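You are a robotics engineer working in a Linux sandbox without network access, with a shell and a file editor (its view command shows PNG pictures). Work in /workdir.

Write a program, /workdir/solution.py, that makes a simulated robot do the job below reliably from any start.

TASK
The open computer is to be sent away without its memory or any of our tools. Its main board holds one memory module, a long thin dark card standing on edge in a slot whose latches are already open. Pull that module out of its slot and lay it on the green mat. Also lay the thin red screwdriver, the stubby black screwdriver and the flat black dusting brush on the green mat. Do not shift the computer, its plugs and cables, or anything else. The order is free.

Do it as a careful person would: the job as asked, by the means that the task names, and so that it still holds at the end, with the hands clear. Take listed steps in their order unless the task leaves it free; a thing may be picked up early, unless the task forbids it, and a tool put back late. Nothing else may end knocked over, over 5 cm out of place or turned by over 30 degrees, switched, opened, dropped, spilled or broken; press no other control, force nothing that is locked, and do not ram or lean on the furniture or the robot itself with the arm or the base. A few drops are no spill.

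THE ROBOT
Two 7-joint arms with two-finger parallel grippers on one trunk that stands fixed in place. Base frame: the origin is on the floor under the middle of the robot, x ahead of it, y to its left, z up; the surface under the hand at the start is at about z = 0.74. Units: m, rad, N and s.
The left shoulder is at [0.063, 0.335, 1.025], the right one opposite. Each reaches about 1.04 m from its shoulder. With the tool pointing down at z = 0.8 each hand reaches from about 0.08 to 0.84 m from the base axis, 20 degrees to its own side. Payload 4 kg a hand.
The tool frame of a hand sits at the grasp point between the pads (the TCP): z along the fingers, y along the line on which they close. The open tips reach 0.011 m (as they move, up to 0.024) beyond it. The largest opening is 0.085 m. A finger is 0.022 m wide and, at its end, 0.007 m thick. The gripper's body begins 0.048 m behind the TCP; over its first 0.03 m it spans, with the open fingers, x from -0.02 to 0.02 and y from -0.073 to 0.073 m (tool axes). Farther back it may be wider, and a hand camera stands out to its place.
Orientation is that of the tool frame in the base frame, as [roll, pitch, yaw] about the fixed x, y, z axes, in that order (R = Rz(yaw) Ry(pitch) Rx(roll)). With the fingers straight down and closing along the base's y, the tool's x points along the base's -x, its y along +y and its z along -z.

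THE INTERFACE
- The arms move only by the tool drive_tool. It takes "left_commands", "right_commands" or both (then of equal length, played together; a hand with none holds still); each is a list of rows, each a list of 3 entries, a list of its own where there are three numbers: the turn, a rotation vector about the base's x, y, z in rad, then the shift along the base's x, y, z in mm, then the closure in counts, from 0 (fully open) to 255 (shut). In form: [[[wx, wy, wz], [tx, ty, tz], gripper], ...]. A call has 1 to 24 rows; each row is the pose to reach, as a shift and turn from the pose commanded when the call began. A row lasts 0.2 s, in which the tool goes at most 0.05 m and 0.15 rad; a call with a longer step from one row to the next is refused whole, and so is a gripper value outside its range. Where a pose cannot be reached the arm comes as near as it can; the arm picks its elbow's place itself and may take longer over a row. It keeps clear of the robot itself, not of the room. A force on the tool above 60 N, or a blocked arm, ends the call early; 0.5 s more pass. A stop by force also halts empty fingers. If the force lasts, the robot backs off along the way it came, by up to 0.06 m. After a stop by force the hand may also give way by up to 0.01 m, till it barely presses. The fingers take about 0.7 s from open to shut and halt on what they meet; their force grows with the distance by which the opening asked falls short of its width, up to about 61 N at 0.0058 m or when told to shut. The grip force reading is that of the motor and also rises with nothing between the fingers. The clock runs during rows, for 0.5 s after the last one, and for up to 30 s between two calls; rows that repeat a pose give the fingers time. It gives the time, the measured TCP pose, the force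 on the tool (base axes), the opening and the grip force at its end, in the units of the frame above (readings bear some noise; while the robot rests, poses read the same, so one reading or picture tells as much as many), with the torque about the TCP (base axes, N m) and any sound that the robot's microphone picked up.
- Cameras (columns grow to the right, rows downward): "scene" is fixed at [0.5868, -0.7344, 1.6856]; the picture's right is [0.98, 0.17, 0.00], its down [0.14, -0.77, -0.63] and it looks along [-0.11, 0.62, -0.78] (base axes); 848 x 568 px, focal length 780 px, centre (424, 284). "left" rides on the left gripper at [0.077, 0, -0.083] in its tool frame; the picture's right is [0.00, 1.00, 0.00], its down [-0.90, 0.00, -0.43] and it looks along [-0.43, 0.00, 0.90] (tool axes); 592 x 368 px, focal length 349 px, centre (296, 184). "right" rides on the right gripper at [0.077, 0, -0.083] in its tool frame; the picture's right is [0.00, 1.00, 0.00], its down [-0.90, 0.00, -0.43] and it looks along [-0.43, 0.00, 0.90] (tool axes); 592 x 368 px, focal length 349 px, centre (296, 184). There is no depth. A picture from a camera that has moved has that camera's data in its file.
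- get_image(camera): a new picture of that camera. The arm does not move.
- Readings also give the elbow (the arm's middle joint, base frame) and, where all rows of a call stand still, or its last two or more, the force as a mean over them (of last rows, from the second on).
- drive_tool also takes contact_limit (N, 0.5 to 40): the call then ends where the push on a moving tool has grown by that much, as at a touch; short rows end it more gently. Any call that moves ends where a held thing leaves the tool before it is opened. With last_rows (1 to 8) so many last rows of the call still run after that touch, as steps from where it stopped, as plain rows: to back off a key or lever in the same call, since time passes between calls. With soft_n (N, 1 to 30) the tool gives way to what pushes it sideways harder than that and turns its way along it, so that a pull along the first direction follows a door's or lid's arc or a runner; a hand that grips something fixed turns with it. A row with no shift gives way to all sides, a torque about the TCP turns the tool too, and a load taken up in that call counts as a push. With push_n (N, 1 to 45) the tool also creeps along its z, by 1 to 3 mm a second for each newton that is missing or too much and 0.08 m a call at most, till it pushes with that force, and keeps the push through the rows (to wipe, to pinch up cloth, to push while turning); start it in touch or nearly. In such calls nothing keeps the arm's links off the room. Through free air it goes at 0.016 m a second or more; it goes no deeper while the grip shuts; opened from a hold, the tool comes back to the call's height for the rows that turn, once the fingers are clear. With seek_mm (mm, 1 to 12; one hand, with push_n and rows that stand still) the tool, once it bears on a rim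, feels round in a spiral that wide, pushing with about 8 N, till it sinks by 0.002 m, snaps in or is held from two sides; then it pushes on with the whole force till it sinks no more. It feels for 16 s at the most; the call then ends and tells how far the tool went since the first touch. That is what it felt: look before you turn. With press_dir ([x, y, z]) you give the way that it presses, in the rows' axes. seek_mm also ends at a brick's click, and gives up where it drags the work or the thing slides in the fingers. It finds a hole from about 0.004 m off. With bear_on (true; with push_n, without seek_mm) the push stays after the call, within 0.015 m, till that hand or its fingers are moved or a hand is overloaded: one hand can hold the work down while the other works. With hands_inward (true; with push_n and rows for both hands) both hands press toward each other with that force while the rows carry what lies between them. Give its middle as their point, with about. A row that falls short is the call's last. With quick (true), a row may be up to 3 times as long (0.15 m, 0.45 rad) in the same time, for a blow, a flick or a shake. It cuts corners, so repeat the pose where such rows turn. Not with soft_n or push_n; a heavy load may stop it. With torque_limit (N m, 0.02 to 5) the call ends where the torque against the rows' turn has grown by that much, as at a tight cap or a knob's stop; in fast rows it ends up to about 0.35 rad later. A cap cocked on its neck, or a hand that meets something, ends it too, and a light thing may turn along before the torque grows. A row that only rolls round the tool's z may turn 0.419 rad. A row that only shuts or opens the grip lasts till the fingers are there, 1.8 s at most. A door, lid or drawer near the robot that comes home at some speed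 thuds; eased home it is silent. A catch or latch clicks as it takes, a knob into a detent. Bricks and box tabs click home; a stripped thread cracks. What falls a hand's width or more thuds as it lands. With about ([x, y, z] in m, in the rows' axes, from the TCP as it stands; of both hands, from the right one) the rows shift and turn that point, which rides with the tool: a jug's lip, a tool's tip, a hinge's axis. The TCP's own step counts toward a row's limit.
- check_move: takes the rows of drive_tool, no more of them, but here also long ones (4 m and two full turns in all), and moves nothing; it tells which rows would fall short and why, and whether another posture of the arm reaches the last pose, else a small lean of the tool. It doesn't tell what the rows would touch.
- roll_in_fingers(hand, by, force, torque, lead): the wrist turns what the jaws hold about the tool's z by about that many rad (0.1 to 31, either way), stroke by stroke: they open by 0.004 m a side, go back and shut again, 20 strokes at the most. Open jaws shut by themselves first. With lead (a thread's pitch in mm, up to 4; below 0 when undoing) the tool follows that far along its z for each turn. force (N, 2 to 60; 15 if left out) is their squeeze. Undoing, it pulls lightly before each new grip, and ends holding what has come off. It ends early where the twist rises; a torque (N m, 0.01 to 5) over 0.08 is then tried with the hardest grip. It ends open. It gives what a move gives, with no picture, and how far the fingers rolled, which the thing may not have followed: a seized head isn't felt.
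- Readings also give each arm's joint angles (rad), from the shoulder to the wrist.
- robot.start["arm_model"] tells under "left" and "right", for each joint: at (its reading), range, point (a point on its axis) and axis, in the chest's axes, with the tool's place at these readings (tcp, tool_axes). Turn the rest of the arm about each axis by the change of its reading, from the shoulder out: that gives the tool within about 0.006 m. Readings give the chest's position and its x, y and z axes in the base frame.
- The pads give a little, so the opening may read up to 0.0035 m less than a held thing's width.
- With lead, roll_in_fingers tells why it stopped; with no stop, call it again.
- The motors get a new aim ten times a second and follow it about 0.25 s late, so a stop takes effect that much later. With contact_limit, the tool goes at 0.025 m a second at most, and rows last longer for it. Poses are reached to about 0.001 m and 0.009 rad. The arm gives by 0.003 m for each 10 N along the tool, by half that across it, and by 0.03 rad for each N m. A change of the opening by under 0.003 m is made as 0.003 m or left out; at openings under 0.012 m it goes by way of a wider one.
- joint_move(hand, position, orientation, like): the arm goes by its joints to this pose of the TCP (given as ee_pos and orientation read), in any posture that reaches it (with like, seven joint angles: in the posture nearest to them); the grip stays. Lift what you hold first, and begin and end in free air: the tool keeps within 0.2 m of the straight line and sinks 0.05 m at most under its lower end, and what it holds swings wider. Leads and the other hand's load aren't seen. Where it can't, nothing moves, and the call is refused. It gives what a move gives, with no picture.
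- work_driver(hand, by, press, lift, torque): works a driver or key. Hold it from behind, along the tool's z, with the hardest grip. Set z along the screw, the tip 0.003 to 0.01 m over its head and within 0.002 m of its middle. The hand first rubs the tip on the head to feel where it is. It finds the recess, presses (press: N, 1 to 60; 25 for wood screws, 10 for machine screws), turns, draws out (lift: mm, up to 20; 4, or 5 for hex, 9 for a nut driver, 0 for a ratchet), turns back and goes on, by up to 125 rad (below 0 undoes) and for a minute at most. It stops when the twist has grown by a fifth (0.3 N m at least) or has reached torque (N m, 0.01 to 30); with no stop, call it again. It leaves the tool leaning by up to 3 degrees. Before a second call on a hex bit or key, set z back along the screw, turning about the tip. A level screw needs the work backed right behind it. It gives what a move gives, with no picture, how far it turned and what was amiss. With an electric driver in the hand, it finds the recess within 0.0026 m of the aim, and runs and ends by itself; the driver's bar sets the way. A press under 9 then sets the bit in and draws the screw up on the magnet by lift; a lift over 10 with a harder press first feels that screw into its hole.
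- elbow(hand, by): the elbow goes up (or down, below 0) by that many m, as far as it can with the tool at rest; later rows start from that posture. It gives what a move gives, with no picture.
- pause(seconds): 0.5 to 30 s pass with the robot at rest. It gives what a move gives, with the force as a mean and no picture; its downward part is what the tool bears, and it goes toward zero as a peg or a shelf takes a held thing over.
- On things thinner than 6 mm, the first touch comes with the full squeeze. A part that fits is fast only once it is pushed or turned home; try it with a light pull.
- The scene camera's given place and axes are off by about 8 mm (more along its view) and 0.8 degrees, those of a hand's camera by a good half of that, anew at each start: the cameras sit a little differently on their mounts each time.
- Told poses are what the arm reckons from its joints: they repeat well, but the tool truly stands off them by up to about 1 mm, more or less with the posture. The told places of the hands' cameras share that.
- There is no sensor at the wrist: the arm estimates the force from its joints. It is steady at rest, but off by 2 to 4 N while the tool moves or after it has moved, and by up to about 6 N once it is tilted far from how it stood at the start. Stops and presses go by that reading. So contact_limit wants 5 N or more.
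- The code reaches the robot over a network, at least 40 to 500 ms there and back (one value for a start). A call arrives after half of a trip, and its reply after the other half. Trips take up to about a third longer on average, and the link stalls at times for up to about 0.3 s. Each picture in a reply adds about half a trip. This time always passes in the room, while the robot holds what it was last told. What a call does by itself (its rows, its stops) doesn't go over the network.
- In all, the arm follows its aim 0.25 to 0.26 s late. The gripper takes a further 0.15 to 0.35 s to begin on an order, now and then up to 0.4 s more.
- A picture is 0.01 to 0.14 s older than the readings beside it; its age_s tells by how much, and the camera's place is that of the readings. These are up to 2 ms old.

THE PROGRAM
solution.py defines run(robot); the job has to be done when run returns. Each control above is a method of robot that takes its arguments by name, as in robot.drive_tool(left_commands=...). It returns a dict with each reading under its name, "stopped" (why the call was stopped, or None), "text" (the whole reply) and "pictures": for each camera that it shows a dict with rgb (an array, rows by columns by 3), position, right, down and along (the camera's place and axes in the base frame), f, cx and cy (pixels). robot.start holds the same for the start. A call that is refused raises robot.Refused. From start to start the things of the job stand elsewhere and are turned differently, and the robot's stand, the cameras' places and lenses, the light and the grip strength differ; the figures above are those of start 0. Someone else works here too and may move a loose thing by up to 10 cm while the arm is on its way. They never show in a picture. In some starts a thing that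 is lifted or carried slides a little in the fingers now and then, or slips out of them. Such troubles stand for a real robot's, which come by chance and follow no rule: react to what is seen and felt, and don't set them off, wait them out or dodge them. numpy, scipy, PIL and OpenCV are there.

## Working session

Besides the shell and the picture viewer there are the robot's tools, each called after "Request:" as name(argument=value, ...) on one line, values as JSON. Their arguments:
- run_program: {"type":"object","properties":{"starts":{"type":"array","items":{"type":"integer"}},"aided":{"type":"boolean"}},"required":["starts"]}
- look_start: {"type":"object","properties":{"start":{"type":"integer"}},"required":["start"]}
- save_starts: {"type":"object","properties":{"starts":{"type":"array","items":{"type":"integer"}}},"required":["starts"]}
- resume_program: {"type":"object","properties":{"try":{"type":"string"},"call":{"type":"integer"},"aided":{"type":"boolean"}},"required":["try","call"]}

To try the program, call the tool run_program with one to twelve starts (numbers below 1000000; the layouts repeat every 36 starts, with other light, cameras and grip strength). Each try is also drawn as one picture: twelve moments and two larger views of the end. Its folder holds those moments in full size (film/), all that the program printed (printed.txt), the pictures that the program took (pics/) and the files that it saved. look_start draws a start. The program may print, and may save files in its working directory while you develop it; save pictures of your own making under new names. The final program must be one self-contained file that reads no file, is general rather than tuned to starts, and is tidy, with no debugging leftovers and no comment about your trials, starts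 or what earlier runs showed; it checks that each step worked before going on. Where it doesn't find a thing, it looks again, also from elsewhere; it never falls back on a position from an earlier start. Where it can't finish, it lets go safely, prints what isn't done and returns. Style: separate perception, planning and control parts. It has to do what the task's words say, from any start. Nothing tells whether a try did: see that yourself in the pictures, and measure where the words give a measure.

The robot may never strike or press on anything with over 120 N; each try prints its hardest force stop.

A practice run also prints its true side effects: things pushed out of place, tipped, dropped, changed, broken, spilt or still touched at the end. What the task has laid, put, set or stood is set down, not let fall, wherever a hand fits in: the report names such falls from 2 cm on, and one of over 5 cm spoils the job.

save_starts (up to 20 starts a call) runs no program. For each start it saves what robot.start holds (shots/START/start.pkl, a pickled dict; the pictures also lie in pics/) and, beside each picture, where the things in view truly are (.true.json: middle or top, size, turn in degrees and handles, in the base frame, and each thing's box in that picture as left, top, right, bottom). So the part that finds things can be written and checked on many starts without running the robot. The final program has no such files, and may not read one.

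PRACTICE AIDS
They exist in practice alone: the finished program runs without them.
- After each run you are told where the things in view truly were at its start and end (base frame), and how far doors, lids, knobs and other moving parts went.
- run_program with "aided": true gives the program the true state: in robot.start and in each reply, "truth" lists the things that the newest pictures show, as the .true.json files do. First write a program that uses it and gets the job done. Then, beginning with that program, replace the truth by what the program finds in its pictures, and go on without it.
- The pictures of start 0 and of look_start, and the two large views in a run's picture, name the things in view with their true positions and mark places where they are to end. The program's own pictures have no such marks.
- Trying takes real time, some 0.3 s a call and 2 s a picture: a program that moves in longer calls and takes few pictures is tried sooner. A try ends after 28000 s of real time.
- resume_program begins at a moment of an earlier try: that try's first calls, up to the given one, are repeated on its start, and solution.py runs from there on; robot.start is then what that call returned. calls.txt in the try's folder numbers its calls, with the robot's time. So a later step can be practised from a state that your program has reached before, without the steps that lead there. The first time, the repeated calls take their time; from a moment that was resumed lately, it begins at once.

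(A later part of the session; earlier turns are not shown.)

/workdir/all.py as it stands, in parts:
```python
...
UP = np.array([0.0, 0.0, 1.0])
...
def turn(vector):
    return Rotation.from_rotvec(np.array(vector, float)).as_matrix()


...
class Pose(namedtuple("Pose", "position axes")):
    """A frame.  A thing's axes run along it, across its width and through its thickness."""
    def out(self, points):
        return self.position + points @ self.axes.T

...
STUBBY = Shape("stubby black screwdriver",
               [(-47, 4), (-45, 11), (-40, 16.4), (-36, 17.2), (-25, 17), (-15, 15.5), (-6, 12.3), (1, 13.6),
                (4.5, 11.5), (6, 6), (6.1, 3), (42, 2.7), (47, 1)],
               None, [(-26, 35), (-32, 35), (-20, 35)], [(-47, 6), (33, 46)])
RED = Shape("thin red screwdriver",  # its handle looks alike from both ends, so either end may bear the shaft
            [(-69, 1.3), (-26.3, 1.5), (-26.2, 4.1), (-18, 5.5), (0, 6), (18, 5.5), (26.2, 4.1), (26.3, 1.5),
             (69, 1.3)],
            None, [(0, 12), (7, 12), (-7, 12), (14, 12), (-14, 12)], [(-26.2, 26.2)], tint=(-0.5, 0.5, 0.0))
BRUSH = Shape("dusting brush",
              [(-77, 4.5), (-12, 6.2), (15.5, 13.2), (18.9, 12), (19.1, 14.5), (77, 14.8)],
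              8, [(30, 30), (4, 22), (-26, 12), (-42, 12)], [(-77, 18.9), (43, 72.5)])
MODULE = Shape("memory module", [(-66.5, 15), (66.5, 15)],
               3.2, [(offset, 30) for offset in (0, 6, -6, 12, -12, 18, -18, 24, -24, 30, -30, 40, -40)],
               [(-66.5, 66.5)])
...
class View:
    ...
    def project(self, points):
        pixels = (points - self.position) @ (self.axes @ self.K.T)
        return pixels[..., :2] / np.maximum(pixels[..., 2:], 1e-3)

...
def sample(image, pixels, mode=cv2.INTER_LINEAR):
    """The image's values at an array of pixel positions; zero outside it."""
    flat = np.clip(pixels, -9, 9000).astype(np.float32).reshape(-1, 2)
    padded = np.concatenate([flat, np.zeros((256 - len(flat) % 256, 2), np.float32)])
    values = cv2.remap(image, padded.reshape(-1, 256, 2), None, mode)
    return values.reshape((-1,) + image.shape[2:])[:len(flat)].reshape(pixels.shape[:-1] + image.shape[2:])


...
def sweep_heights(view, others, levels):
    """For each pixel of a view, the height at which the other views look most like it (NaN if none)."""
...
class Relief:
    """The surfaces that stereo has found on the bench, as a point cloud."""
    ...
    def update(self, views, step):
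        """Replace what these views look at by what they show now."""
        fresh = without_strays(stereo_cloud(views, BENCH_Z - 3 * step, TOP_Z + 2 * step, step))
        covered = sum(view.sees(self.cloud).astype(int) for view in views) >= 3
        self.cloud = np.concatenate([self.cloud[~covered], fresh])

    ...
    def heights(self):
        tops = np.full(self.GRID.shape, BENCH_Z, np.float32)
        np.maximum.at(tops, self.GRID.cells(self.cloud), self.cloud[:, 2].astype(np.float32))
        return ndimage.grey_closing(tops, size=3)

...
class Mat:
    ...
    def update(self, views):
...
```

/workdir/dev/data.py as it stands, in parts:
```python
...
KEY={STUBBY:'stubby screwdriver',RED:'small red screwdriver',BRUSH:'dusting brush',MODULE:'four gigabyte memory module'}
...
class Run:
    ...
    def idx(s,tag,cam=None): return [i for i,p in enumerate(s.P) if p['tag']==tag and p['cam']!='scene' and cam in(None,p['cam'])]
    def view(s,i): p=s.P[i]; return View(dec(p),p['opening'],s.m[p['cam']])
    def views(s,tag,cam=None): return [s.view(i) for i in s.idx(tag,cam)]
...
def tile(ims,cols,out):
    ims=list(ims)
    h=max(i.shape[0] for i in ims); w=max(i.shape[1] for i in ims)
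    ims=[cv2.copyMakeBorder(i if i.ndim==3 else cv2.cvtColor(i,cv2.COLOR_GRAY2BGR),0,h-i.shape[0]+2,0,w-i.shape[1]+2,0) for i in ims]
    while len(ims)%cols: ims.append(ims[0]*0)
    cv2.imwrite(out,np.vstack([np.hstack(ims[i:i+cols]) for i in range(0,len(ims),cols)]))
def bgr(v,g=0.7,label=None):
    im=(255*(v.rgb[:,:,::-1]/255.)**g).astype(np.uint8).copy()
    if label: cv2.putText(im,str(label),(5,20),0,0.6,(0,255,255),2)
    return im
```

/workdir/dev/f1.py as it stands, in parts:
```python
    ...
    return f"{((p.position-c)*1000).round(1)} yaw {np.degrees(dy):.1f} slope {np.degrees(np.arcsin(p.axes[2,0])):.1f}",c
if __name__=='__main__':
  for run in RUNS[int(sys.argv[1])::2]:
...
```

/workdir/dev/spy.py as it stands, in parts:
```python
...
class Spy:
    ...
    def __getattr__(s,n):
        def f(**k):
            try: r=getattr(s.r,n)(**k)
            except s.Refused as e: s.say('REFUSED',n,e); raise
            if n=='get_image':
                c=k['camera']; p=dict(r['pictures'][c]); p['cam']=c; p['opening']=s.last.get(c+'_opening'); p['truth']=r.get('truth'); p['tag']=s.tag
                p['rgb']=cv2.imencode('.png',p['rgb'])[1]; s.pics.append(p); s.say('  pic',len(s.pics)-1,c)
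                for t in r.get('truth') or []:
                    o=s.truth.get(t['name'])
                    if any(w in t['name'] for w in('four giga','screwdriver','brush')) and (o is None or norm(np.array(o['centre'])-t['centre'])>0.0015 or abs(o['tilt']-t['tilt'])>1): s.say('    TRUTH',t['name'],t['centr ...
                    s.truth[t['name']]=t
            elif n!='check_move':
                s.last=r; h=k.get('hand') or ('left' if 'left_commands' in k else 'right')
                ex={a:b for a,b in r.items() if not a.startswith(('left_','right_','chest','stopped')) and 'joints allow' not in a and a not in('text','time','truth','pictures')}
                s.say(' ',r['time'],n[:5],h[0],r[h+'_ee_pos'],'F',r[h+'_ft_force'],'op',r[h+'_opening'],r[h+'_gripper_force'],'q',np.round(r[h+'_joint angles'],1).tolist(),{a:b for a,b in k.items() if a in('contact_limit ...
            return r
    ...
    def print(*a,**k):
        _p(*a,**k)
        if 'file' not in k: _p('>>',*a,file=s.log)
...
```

Request:
run_program(starts=[73,75])

```text
start 73: the program ran to its end; ended at 426 s after 191 calls; force stops 0; side effects: none; picture: runs/009_start73/film.png
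truly, at the start (base frame, m): four gigabyte memory module middle [0.461, -0.214, 0.773], turned 0.0 degrees; green antistatic mat top [0.66, 0.22, 0.742], turned 0.0 degrees; small red screwdriver middle [0.395, -0.208, 0.807], turned 0.0 degrees; dusting brush middle [0.617, -0.149, 0.907], turned 95.0 degrees; stubby screwdriver middle [0.37, -0.057, 0.911], turned 21.0 degrees; power supply fan middle [0.375, -0.102, 0.822], turned to 0.0 degrees (shut 0.0, open 360.0); wrist strap clip middle [0.282, -0.335, 0.86], turned -180.0 degrees; power supply rocker switch middle [0.297, -0.074, 0.806], turned to -11.0 degrees (shut -11.0, open 11.0); cooler fan middle [0.395, -0.225, 0.794], turned to -0.0 degrees (shut 0.0, open 360.0); upper rear twist pin of the cooler middle [0.358, -0.188, 0.785], turned to 0.0 degrees (shut 0.0, open 90.0); fan lead middle [0.436, -0.208, 0.793]; yellow and orange power wires middle [0.495, -0.192, 0.81]; processor power lead middle [0.406, -0.137, 0.784]; yellow and red power wires middle [0.494, -0.199, 0.808]; yellow and black power wires middle [0.495, -0.195, 0.808]; lower rear twist pin of the cooler middle [0.358, -0.262, 0.785], turned to 0.0 degrees (shut 0.0, open 90.0)
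truly, at the end (base frame, m): four gigabyte memory module middle [0.729, 0.16, 0.744], turned 163.0 degrees; green antistatic mat top [0.66, 0.22, 0.742], turned 0.0 degrees; small red screwdriver middle [0.747, 0.264, 0.747], turned 30.0 degrees; dusting brush middle [0.592, 0.26, 0.746], turned 135.0 degrees; stubby screwdriver middle [0.678, 0.287, 0.758], turned 60.0 degrees; wrist strap clip middle [0.282, -0.335, 0.86], turned -179.0 degrees; coiled wrist strap cord middle [0.334, -0.431, 0.756]; buckle and stud of the wrist strap middle [0.428, -0.446, 0.751], turned 0.0 degrees; data plug at the disk middle [0.521, -0.359, 0.826], turned -176.0 degrees; antistatic wrist band middle [0.465, -0.446, 0.751], its own corners [[0.435, -0.449, 0.741], [0.435, -0.443, 0.741], [0.435, -0.443, 0.761], [0.435, -0.449, 0.761]], 20% lying open; wrapped sata cable middle [0.504, -0.324, 0.816]; yellow disk power wires middle [0.507, -0.308, 0.821]; old coin cell middle [0.4, -0.336, 0.759], turned 0.0 degrees; red disk power wires middle [0.51, -0.308, 0.816]; lower rear twist pin of the cooler middle [0.358, -0.262, 0.785], turned to 0.0 degrees (shut 0.0, open 90.0)
truly, parts that move: power supply fan turns from 0 (shut) to 360 (open) degrees: 0 at the start, 0 to 0 on the way, -0 at the end; power supply rocker switch turns from -11 (shut) to 11 (open) degrees: -11 at the start, -11 to -11 on the way, -11 at the end; cooler fan turns from 0 (shut) to 360 (open) degrees: -0 at the start, -0.1 to -0 on the way, -0.1 at the end; upper rear twist pin of the cooler turns from 0 (shut) to 90 (open) degrees: 0 at the start, 0 to 0 on the way, 0 at the end; lower rear twist pin of the cooler turns from 0 (shut) to 90 (open) degrees: 0 at the start, 0 to 0 on the way, 0 at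 the end; lower front twist pin of the cooler turns from 0 (shut) to 90 (open) degrees: 0 at the start, 0 to 0 on the way, 0 at the end; upper front twist pin of the cooler turns from 0 (shut) to 90 (open) degrees: -0 at the start, -0 to -0 on the way, -0 at the end; catch of the main power plug turns from 0 (shut) to 16 (open) degrees: -0 at the start, -0 to -0 on the way, -0 at the end
The dusting brush lies on the mat.
The stubby black screwdriver lies on the mat.
The thin red screwdriver lies on the mat.
The memory module lies on the mat.

start 75: the program ran to its end; ended at 403 s after 185 calls; force stops 0; side effects: none; picture: runs/009_start75/film.png
truly, at the start (base frame, m): four gigabyte memory module middle [0.411, -0.214, 0.773], turned 0.0 degrees; green antistatic mat top [0.61, 0.22, 0.742], turned 0.0 degrees; small red screwdriver middle [0.345, -0.208, 0.807], turned 0.0 degrees; dusting brush middle [0.598, -0.319, 0.907], turned 105.0 degrees; stubby screwdriver middle [0.33, -0.07, 0.911], turned 0.0 degrees; data plug at the disk middle [0.471, -0.359, 0.826], turned -176.0 degrees; yellow disk power wires middle [0.457, -0.308, 0.821]; wrapped sata cable middle [0.454, -0.324, 0.816]; red disk power wires middle [0.46, -0.308, 0.816]; disk power plug middle [0.47, -0.358, 0.803], turned 179.0 degrees; fitted hard disk middle [0.55, -0.349, 0.818], turned 179.0 degrees; red and black power wires middle [0.445, -0.226, 0.803]; orange power wires middle [0.445, -0.229, 0.801]; red and black power wires middle [0.445, -0.22, 0.804]; orange and blue power wires middle [0.445, -0.222, 0.802]; red power wires middle [0.444, -0.213, 0.806]
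truly, at the end (base frame, m): four gigabyte memory module middle [0.601, 0.217, 0.744], turned 76.0 degrees; green antistatic mat top [0.61, 0.22, 0.742], turned 0.0 degrees; small red screwdriver middle [0.643, 0.306, 0.747], turned 75.0 degrees; dusting brush middle [0.617, 0.148, 0.746], turned 180.0 degrees; stubby screwdriver middle [0.521, 0.287, 0.758], turned 46.0 degrees; wrist strap clip middle [0.232, -0.335, 0.86], turned -179.0 degrees; coiled wrist strap cord middle [0.284, -0.431, 0.756]; buckle and stud of the wrist strap middle [0.378, -0.446, 0.751], turned 0.0 degrees; antistatic wrist band middle [0.415, -0.446, 0.751], its own corners [[0.385, -0.449, 0.741], [0.385, -0.443, 0.741], [0.385, -0.443, 0.761], [0.385, -0.449, 0.761]], 20% lying open; wrapped sata cable middle [0.454, -0.324, 0.816]; yellow disk power wires middle [0.457, -0.308, 0.821]; red disk power wires middle [0.46, -0.308, 0.816]; old coin cell middle [0.35, -0.336, 0.759], turned 0.0 degrees; fitted hard disk middle [0.55, -0.349, 0.818], turned 179.0 degrees; lower rear twist pin of the cooler middle [0.308, -0.262, 0.785], turned to 0.0 degrees (shut 0.0, open 90.0); lower latch of the inner memory slot middle [0.401, -0.291, 0.768], turned to 28.0 degrees (shut 0.0, open 28.0)
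truly, parts that move: lower rear twist pin of the cooler turns from 0 (shut) to 90 (open) degrees: 0 at the start, 0 to 0 on the way, 0 at the end; lower latch of the inner memory slot turns from 0 (shut) to 28 (open) degrees: 28 at the start, 28 to 28 on the way, 28 at the end; power supply fan turns from 0 (shut) to 360 (open) degrees: 0 at the start, 0 to 0 on the way, -0 at the end; lower front twist pin of the cooler turns from 0 (shut) to 90 (open) degrees: 0 at the start, 0 to 0 on the way, 0 at the end; cooler fan turns from 0 (shut) to 360 (open) degrees: -0 at the start, -0 to 0.7 on the way, 0.7 at the end; upper front twist pin of the cooler turns from 0 (shut) to 90 (open) degrees: -0 at the start, -0 to -0 on the way, -0 at the end; upper rear twist pin of the cooler turns from 0 (shut) to 90 (open) degrees: 0 at the start, 0 to 0 on the way, 0 at the end; upper latch of the inner memory slot turns from 0 (shut) to 28 (open) degrees: 28 at the start, 28 to 28 on the way, 28 at the end
The dusting brush lies on the mat.
The stubby black screwdriver lies on the mat.
The thin red screwdriver lies on the mat.
The memory module lies on the mat.
```

```bash
cd /workdir; git init -q . 2>/dev/null; printf 'runs\nshots\npics\n*.png\n__pycache__\n' > .gitignore; git add -A >/dev/null 2>&1; git commit -qm "fallback" 2>&1 | tail -1; cp -r src src_v1
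cd dev; cat > d1.py <<'E'
from data import *
DR=[f'008_start{i}' for i in list(range(42,53))+[55]]
if __name__=='__main__':
  ims={s:[] for s in KEY}
  for run in DR:
    r=Run(run)
    for s in KEY:
        I=r.idx('fallen '+s.name)
        if not I: continue
        t=r.truths[I[-1]][KEY[s]]
        print(run[9:],s.name[:6],len(I),t['centre'],t['yaw'],t['tilt'],t['foot_top_z'])
        v=r.view(I[0]); p=v.project(np.array(t['centre']))
        im=cv2.getRectSubPix(bgr(v),(240,200),tuple(map(float,p))); im=cv2.resize(im,None,fx=1.6,fy=1.6,interpolation=cv2.INTER_CUBIC); cv2.putText(im,run[9:],(5,20),0,0.6,(0,255,255),2); ims[s].append(im)
  print(t)
  tile(ims[MODULE]+ims[STUBBY],5,'a.png'); tile(ims[RED]+ims[BRUSH],5,'b.png')
E
python d1.py
```

```text
bash: line 103: git: command not found
42 stubby 8 [0.342, 0.039, 0.754] -91.0 100 [0.727, 0.781]
42 thin r 8 [0.484, 0.122, 0.745] -111.0 60 [0.737, 0.753]
42 dustin 8 [0.671, 0.092, 0.748] 75.0 178 [0.742, 0.754]
42 memory 8 [0.588, -0.135, 0.76] -90.0 88 [0.75, 0.769]
43 stubby 8 [0.437, 0.007, 0.754] -154.0 100 [0.727, 0.781]
43 thin r 8 [0.49, -0.079, 0.754] 14.0 180 [0.749, 0.76]
43 dustin 8 [0.638, -0.154, 0.907] -116.0 0 [0.903, 0.911]
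43 memory 8 [0.472, -0.215, 0.771] 0.0 52 [0.76, 0.783]
44 thin r 8 [0.44, -0.188, 0.806] -8.0 65 [0.795, 0.817]
44 dustin 8 [0.679, -0.092, 0.909] 151.0 3 [0.901, 0.916]
44 memory 8 [0.511, -0.211, 0.775] 0.0 2 [0.758, 0.792]
45 stubby 8 [0.172, 0.019, 0.745] 90.0 162 [0.713, 0.776]
45 thin r 8 [0.393, -0.171, 0.762] 175.0 139 [0.754, 0.77]
45 dustin 8 [0.572, -0.237, 0.907] -92.0 0 [0.903, 0.911]
45 memory 8 [0.411, -0.21, 0.775] 0.0 2 [0.758, 0.792]
46 stubby 8 [0.33, -0.059, 0.911] -164.0 0 [0.895, 0.928]
46 thin r 8 [0.294, -0.209, 0.768] -177.0 118 [0.757, 0.779]
46 dustin 8 [0.56, -0.036, 0.908] -78.0 0 [0.903, 0.912]
46 memory 8 [0.411, -0.214, 0.773] 0.0 0 [0.758, 0.788]
47 stubby 8 [0.66, 0.26, 0.751] 42.0 154 [0.719, 0.784]
47 thin r 8 [0.435, -0.219, 0.806] 156.0 180 [0.8, 0.811]
47 dustin 8 [0.54, -0.003, 0.755] -168.0 84 [0.731, 0.779]
47 memory 8 [0.464, -0.214, 0.773] 0.0 14 [0.758, 0.788]
48 stubby 8 [0.379, -0.034, 0.911] 5.0 22 [0.889, 0.934]
48 thin r 8 [0.358, 0.109, 0.745] 97.0 120 [0.737, 0.753]
48 dustin 8 [0.615, -0.055, 0.907] 95.0 0 [0.903, 0.911]
48 memory 8 [0.504, 0.176, 0.757] 22.0 180 [0.742, 0.772]
49 thin r 8 [0.561, 0.036, 0.747] -177.0 120 [0.739, 0.755]
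49 dustin 8 [0.679, -0.307, 0.907] 72.0 0 [0.903, 0.911]
49 memory 8 [0.611, -0.085, 0.905] -90.0 91 [0.901, 0.91]
50 stubby 8 [0.581, 0.041, 0.758] -7.0 1 [0.741, 0.775]
50 thin r 8 [0.425, 0.032, 0.745] -90.0 120 [0.737, 0.753]
50 dustin 8 [0.623, -0.042, 0.908] -112.0 0 [0.903, 0.912]
50 memory 8 [0.464, -0.164, 0.773] 0.0 14 [0.758, 0.788]
51 thin r 8 [0.612, -0.124, 0.754] -116.0 120 [0.746, 0.762]
51 dustin 8 [0.584, 0.096, 0.748] 106.0 173 [0.741, 0.754]
51 memory 8 [0.453, -0.259, 0.764] 8.0 90 [0.762, 0.766]
52 stubby 8 [0.558, -0.127, 0.765] -46.0 114 [0.734, 0.795]
52 thin r 8 [0.504, -0.076, 0.754] -59.0 0 [0.749, 0.76]
52 dustin 8 [0.636, -0.155, 0.907] 118.0 0 [0.903, 0.911]
52 memory 8 [0.468, -0.212, 0.768] 0.0 64 [0.76, 0.776]
55 stubby 8 [0.354, 0.012, 0.753] -125.0 114 [0.721, 0.785]
55 thin r 8 [0.358, -0.206, 0.806] -1.0 60 [0.798, 0.814]
55 dustin 8 [0.569, 0.093, 0.749] 96.0 12 [0.74, 0.758]
55 memory 8 [0.464, -0.214, 0.773] 0.0 14 [0.758, 0.788]
{'name': 'four gigabyte memory module', 'centre': [0.464, -0.214, 0.773], 'size': [0.003, 0.133, 0.03], 'yaw': 0.0, 'tilt': 14, 'foot_top_z': [0.758, 0.788]}
```

View /workdir/dev/a.png

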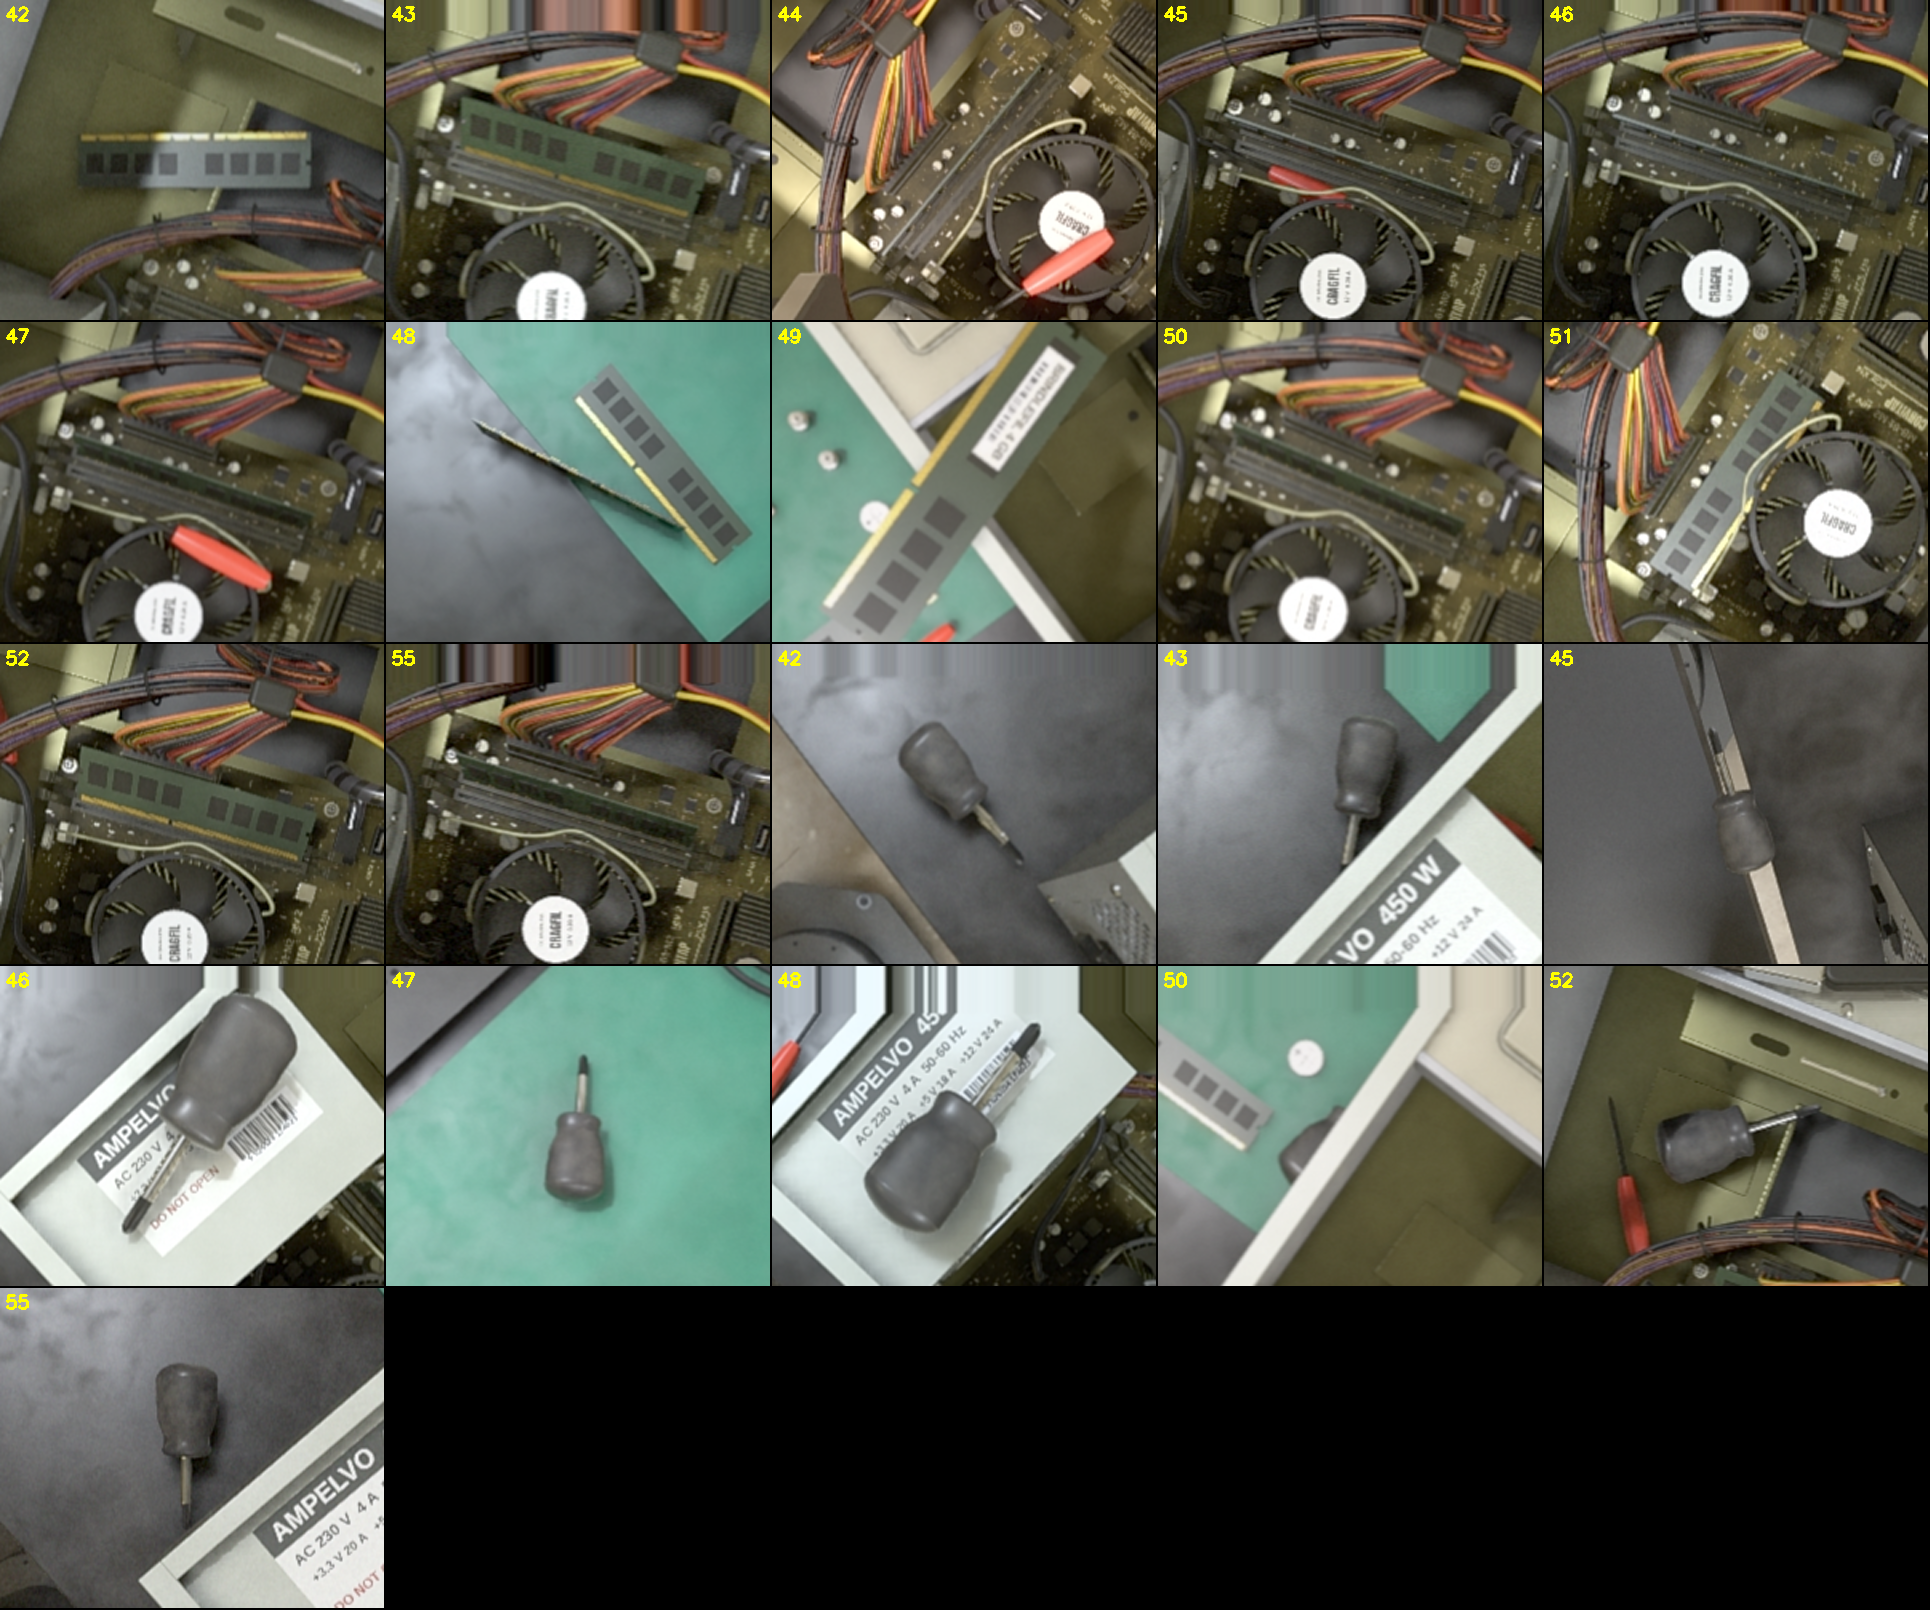

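View /workdir/dev/b.png

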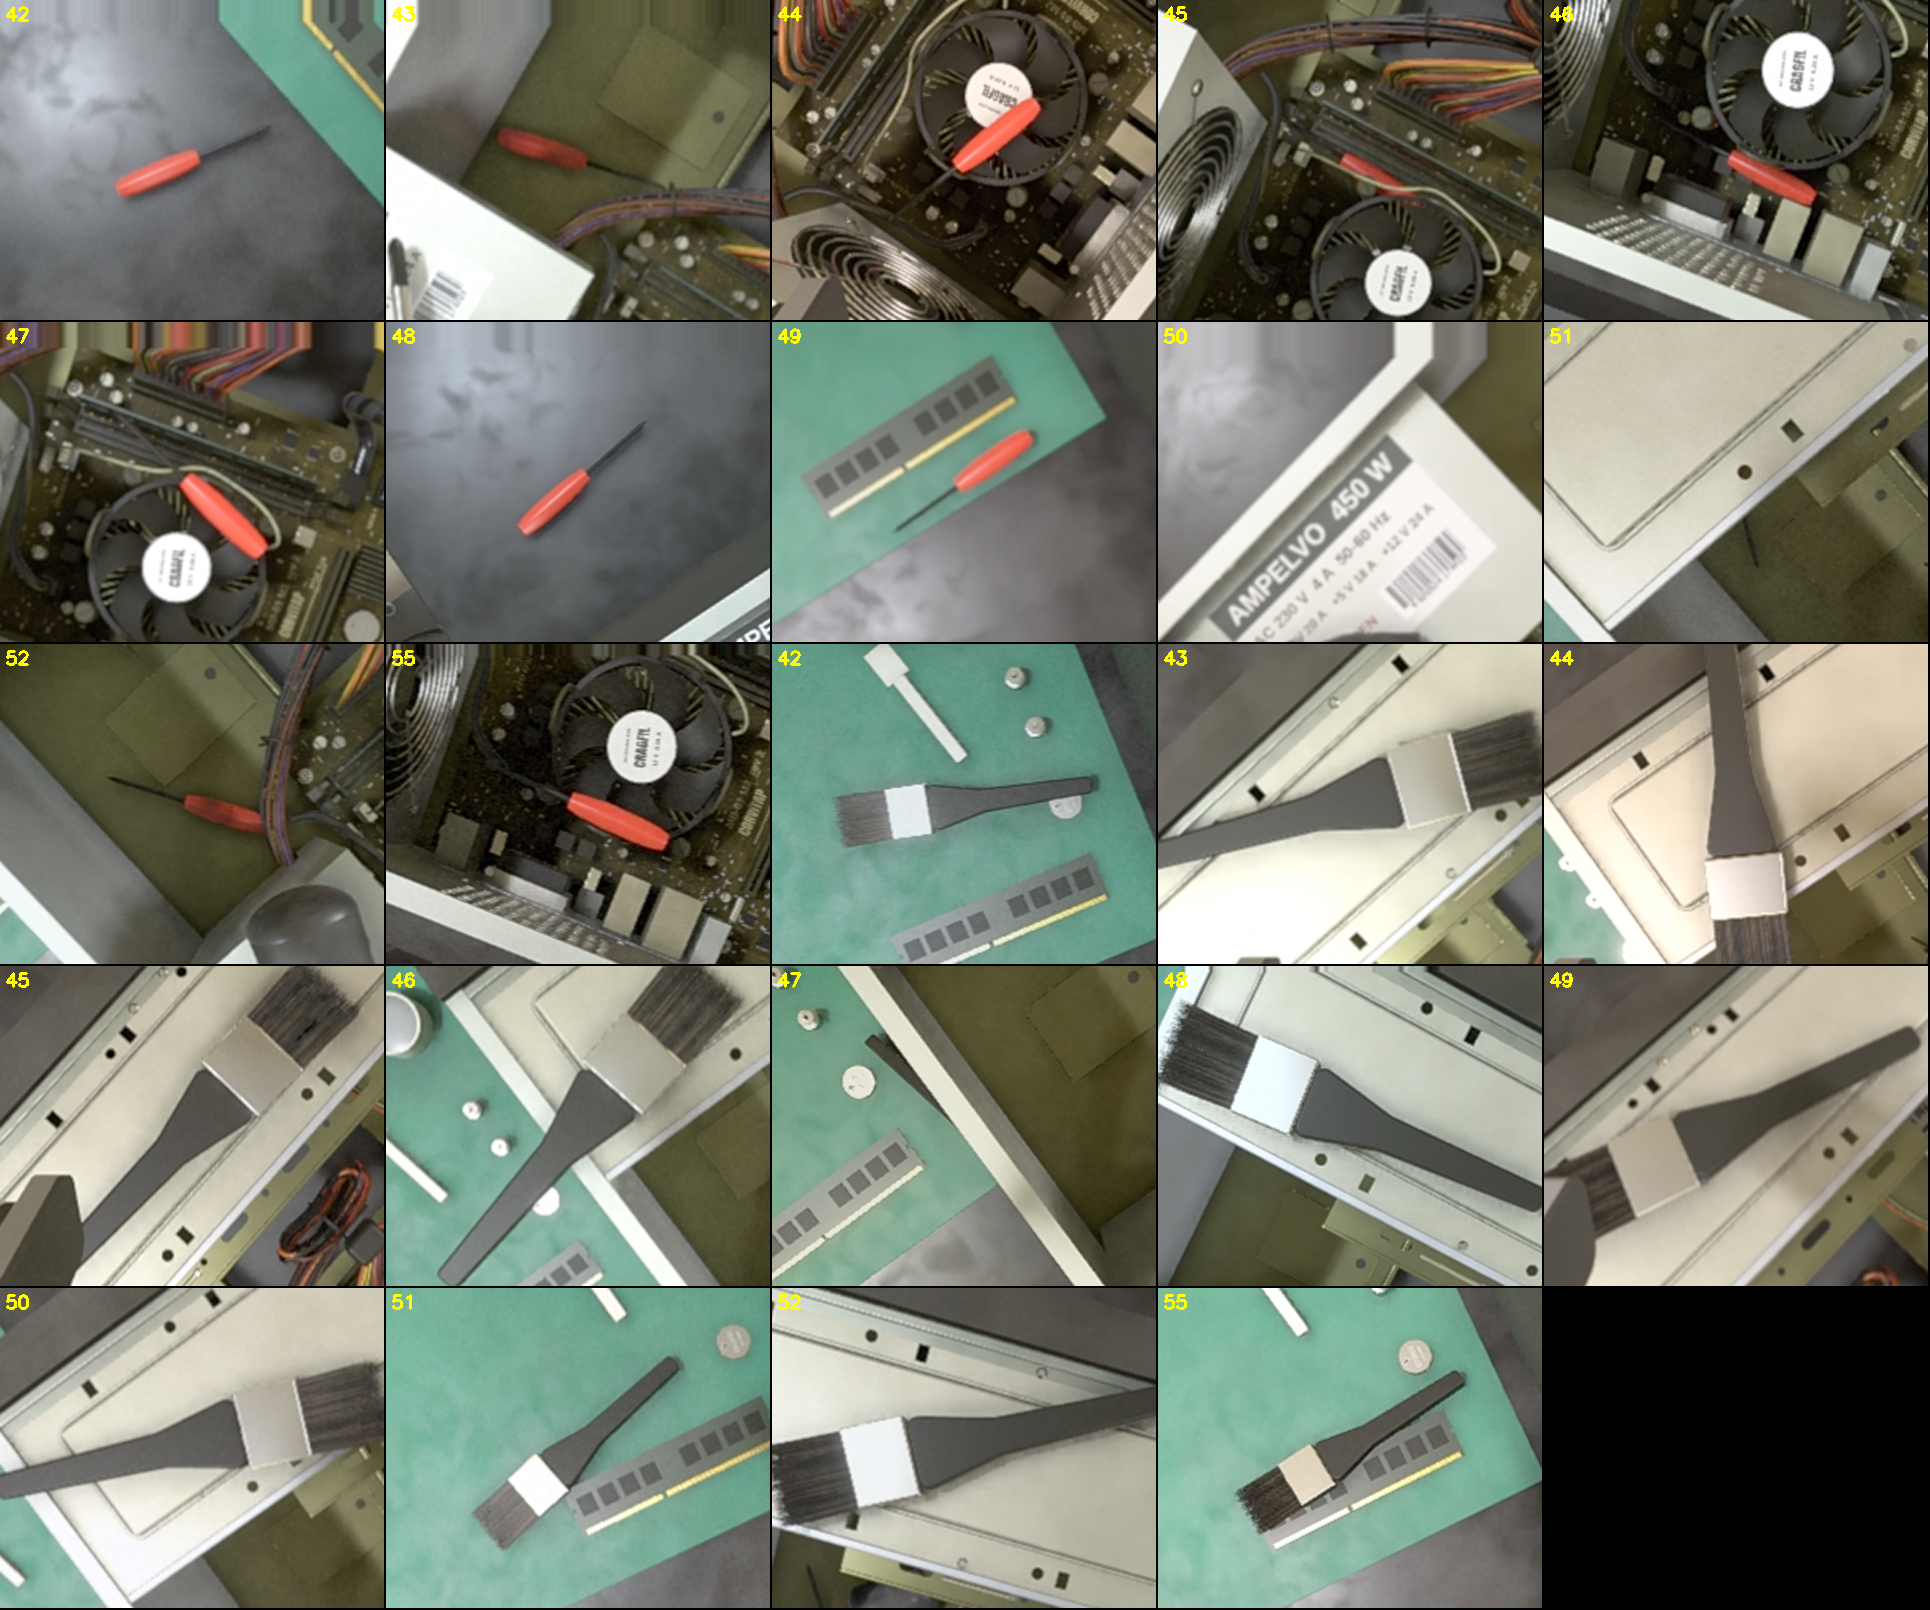

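```bash
cd /workdir/dev; cat > d2.py <<'E'
from d1 import *
import matplotlib
E
cat > d2.py <<'E'
from d1 import *
ims=[]
for run in ('008_start42','008_start50'):
    r=Run(run); R=Relief(); t=time.time()
    for c in('left','right'): R.update(r.views('survey',c),0.004)
    print(time.time()-t,len(R.cloud))
    H=R.heights(); im=cv2.applyColorMap(np.clip((H-0.74)/0.2*255,0,255).astype(np.uint8),cv2.COLORMAP_TURBO)
    ims.append(cv2.resize(im[::-1],None,fx=1.6,fy=1.6,interpolation=0))
tile(ims,2,'a.png')
ims=[]
for run,c,yaw in(('008_start49',None,0),('008_start42',None,0),('008_start51',None,98),('008_start48','spare',0)):
    r=Run(run); I=r.idx('fallen '+MODULE.name); T=r.truths[I[-1]]
    t=T[KEY[MODULE]] if not c else [v for k,v in T.items() if 'module' in k and 'four' not in k][0]
    print(t)
    if c: yaw=t['yaw']+90
    p=Pose(np.array(t['centre'])+0.001*UP,turn(np.radians(yaw)*UP))
    a,b=np.meshgrid(np.arange(-0.08,0.08,0.0002),np.arange(0.025,-0.025,-0.0002))
    for i in (I[0],I[-1]):
        v=r.view(i); im=sample(bgr(v),v.project(p.out(np.stack([a,b,0*a],-1))),cv2.INTER_CUBIC).copy()
        for x in range(0,800,50): cv2.line(im,(x,0),(x,12 if x!=400 else 25),(0,0,255))
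        for y in range(25,250,50): cv2.line(im,(0,y),(12,y),(0,0,255))
        ims.append(im)
tile(ims,2,'b.png')
E
python d2.py
```

```text
17.616523504257202 296164
14.099421501159668 344979
{'name': 'four gigabyte memory module', 'centre': [0.611, -0.085, 0.905], 'size': [0.003, 0.133, 0.03], 'yaw': -90.0, 'tilt': 91, 'foot_top_z': [0.901, 0.91]}
{'name': 'four gigabyte memory module', 'centre': [0.588, -0.135, 0.76], 'size': [0.003, 0.133, 0.03], 'yaw': -90.0, 'tilt': 88, 'foot_top_z': [0.75, 0.769]}
{'name': 'four gigabyte memory module', 'centre': [0.453, -0.259, 0.764], 'size': [0.003, 0.133, 0.03], 'yaw': 8.0, 'tilt': 90, 'foot_top_z': [0.762, 0.766]}
{'name': 'eight gigabyte memory module', 'centre': [0.548, 0.15, 0.744], 'size': [0.003, 0.133, 0.03], 'yaw': 2.0, 'tilt': 90, 'foot_top_z': [0.742, 0.745]}
```

View /workdir/dev/a.png

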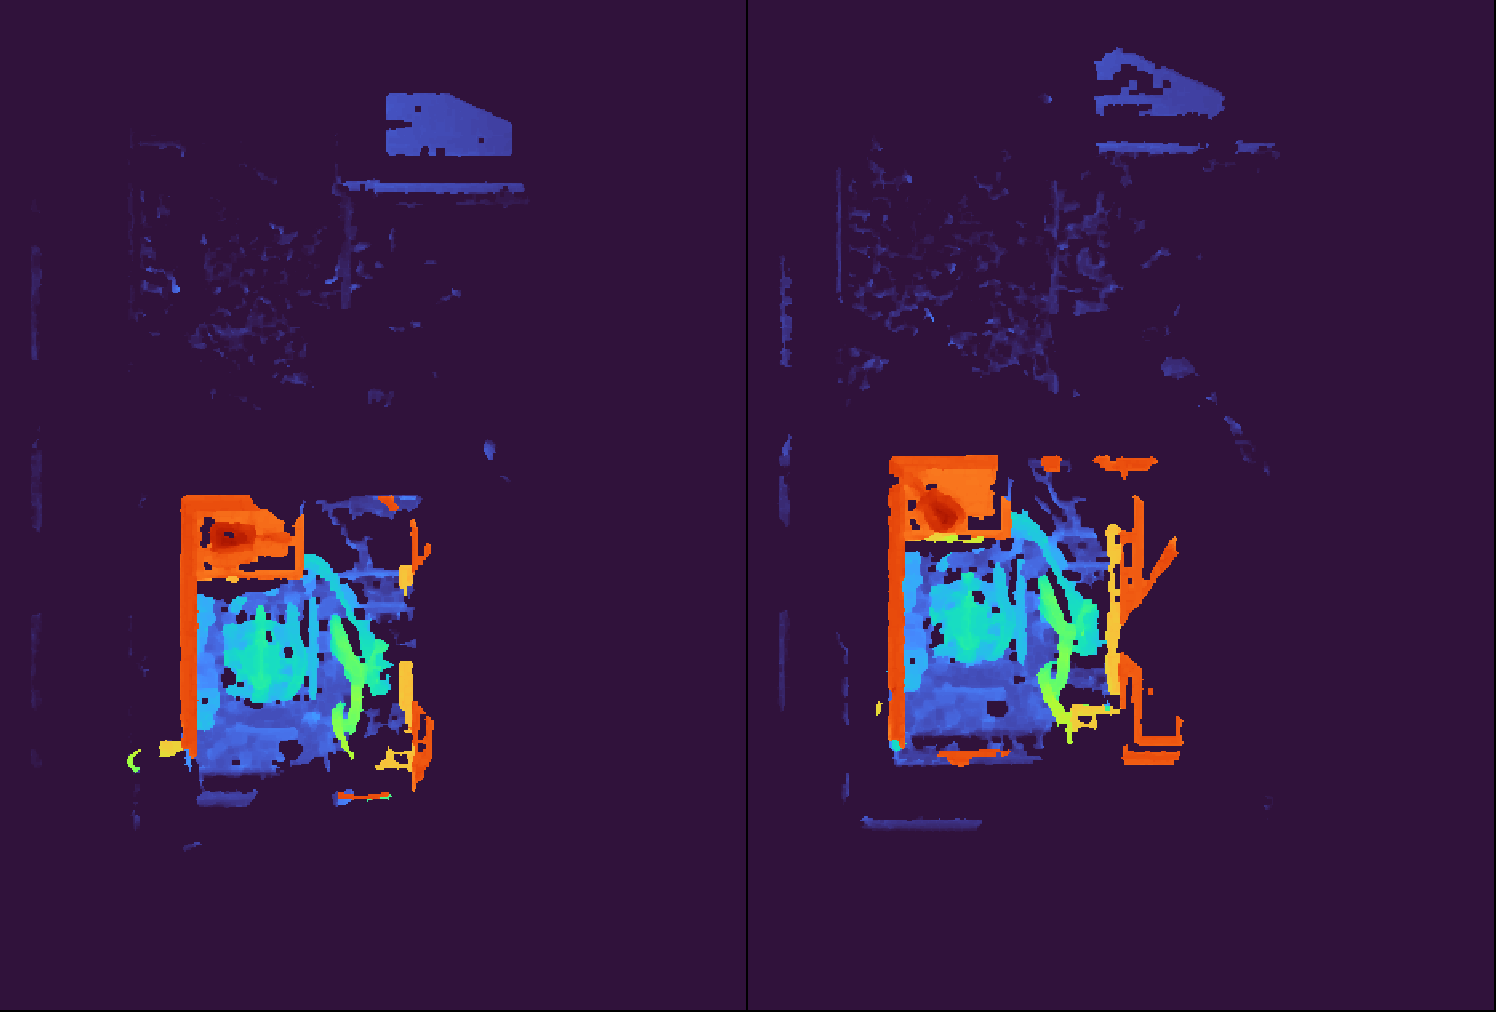

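View /workdir/dev/b.png

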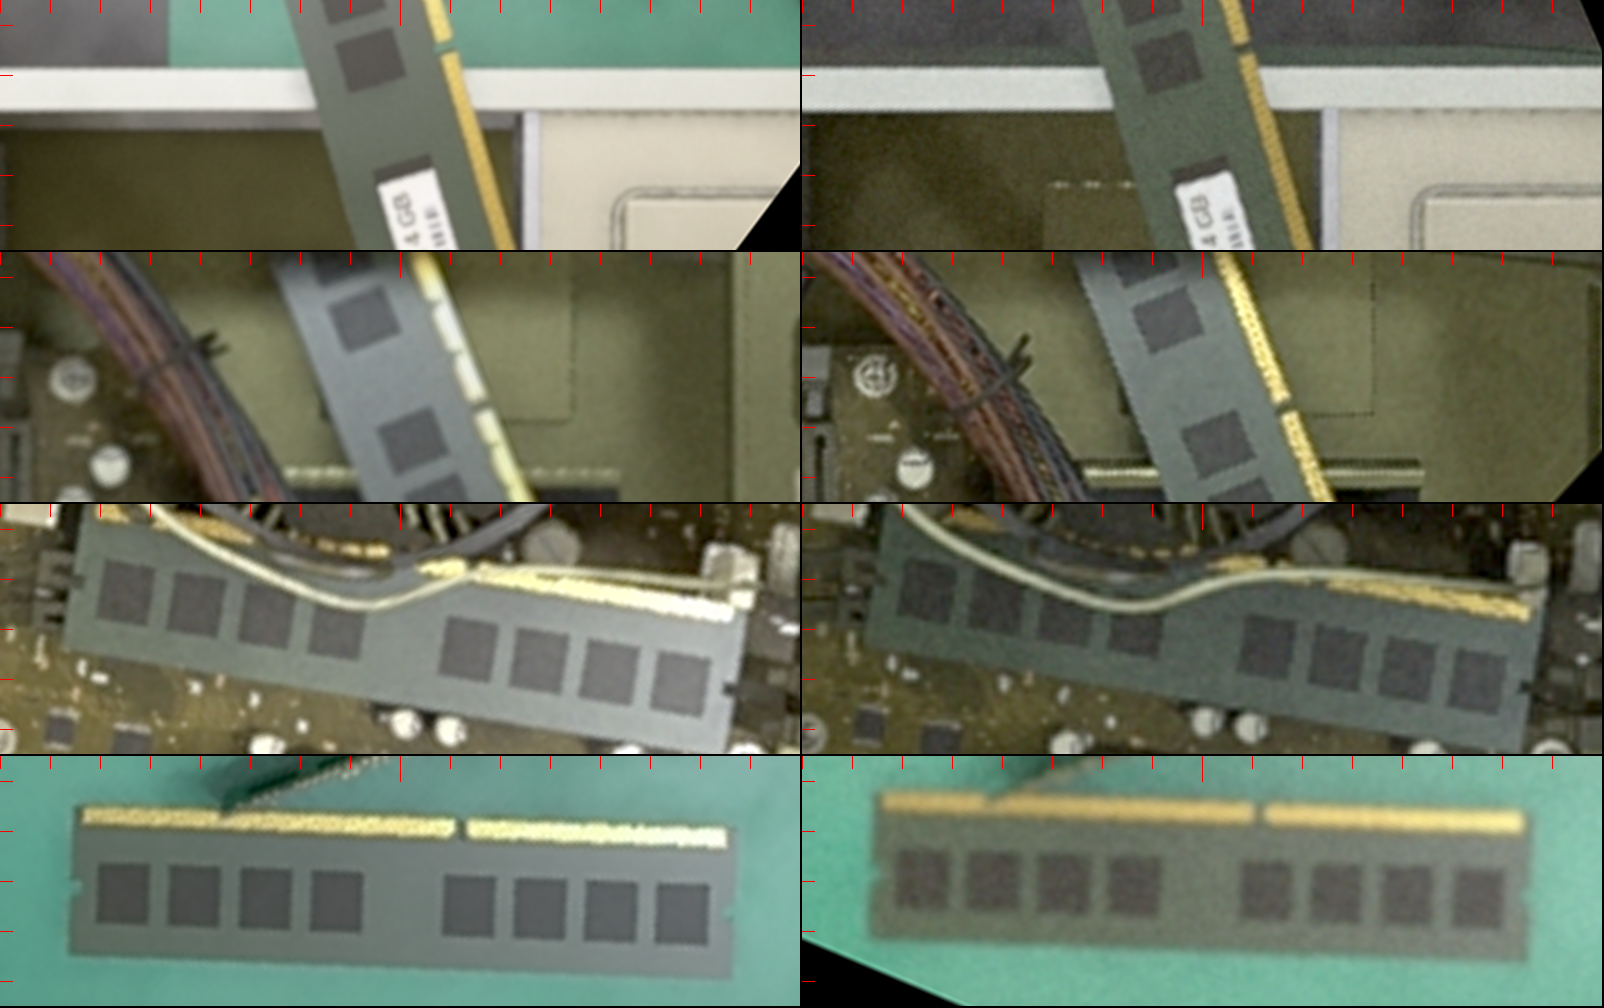

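```bash
cd /workdir/dev; cat > d3.py <<'E'
from d1 import *
r=Run('008_start42'); V=r.views('survey','right'); levels=np.arange(0.728,0.953,0.004); ims=[]
for v in V[:6]:
    others=sorted((o for o in V if o is not v),key=lambda o:norm(o.position-v.position))
    H=sweep_heights(v,others[:3],levels)
    im=cv2.applyColorMap(np.clip((np.nan_to_num(H)-0.72)/0.22*255,0,255).astype(np.uint8),cv2.COLORMAP_TURBO)*np.isfinite(H)[...,None]
    ims+=[cv2.resize(x,None,fx=0.75,fy=0.75) for x in (bgr(v),im.astype(np.uint8))]
tile(ims,4,'a.png')
E
python d3.py
```

```text
(no output)
```

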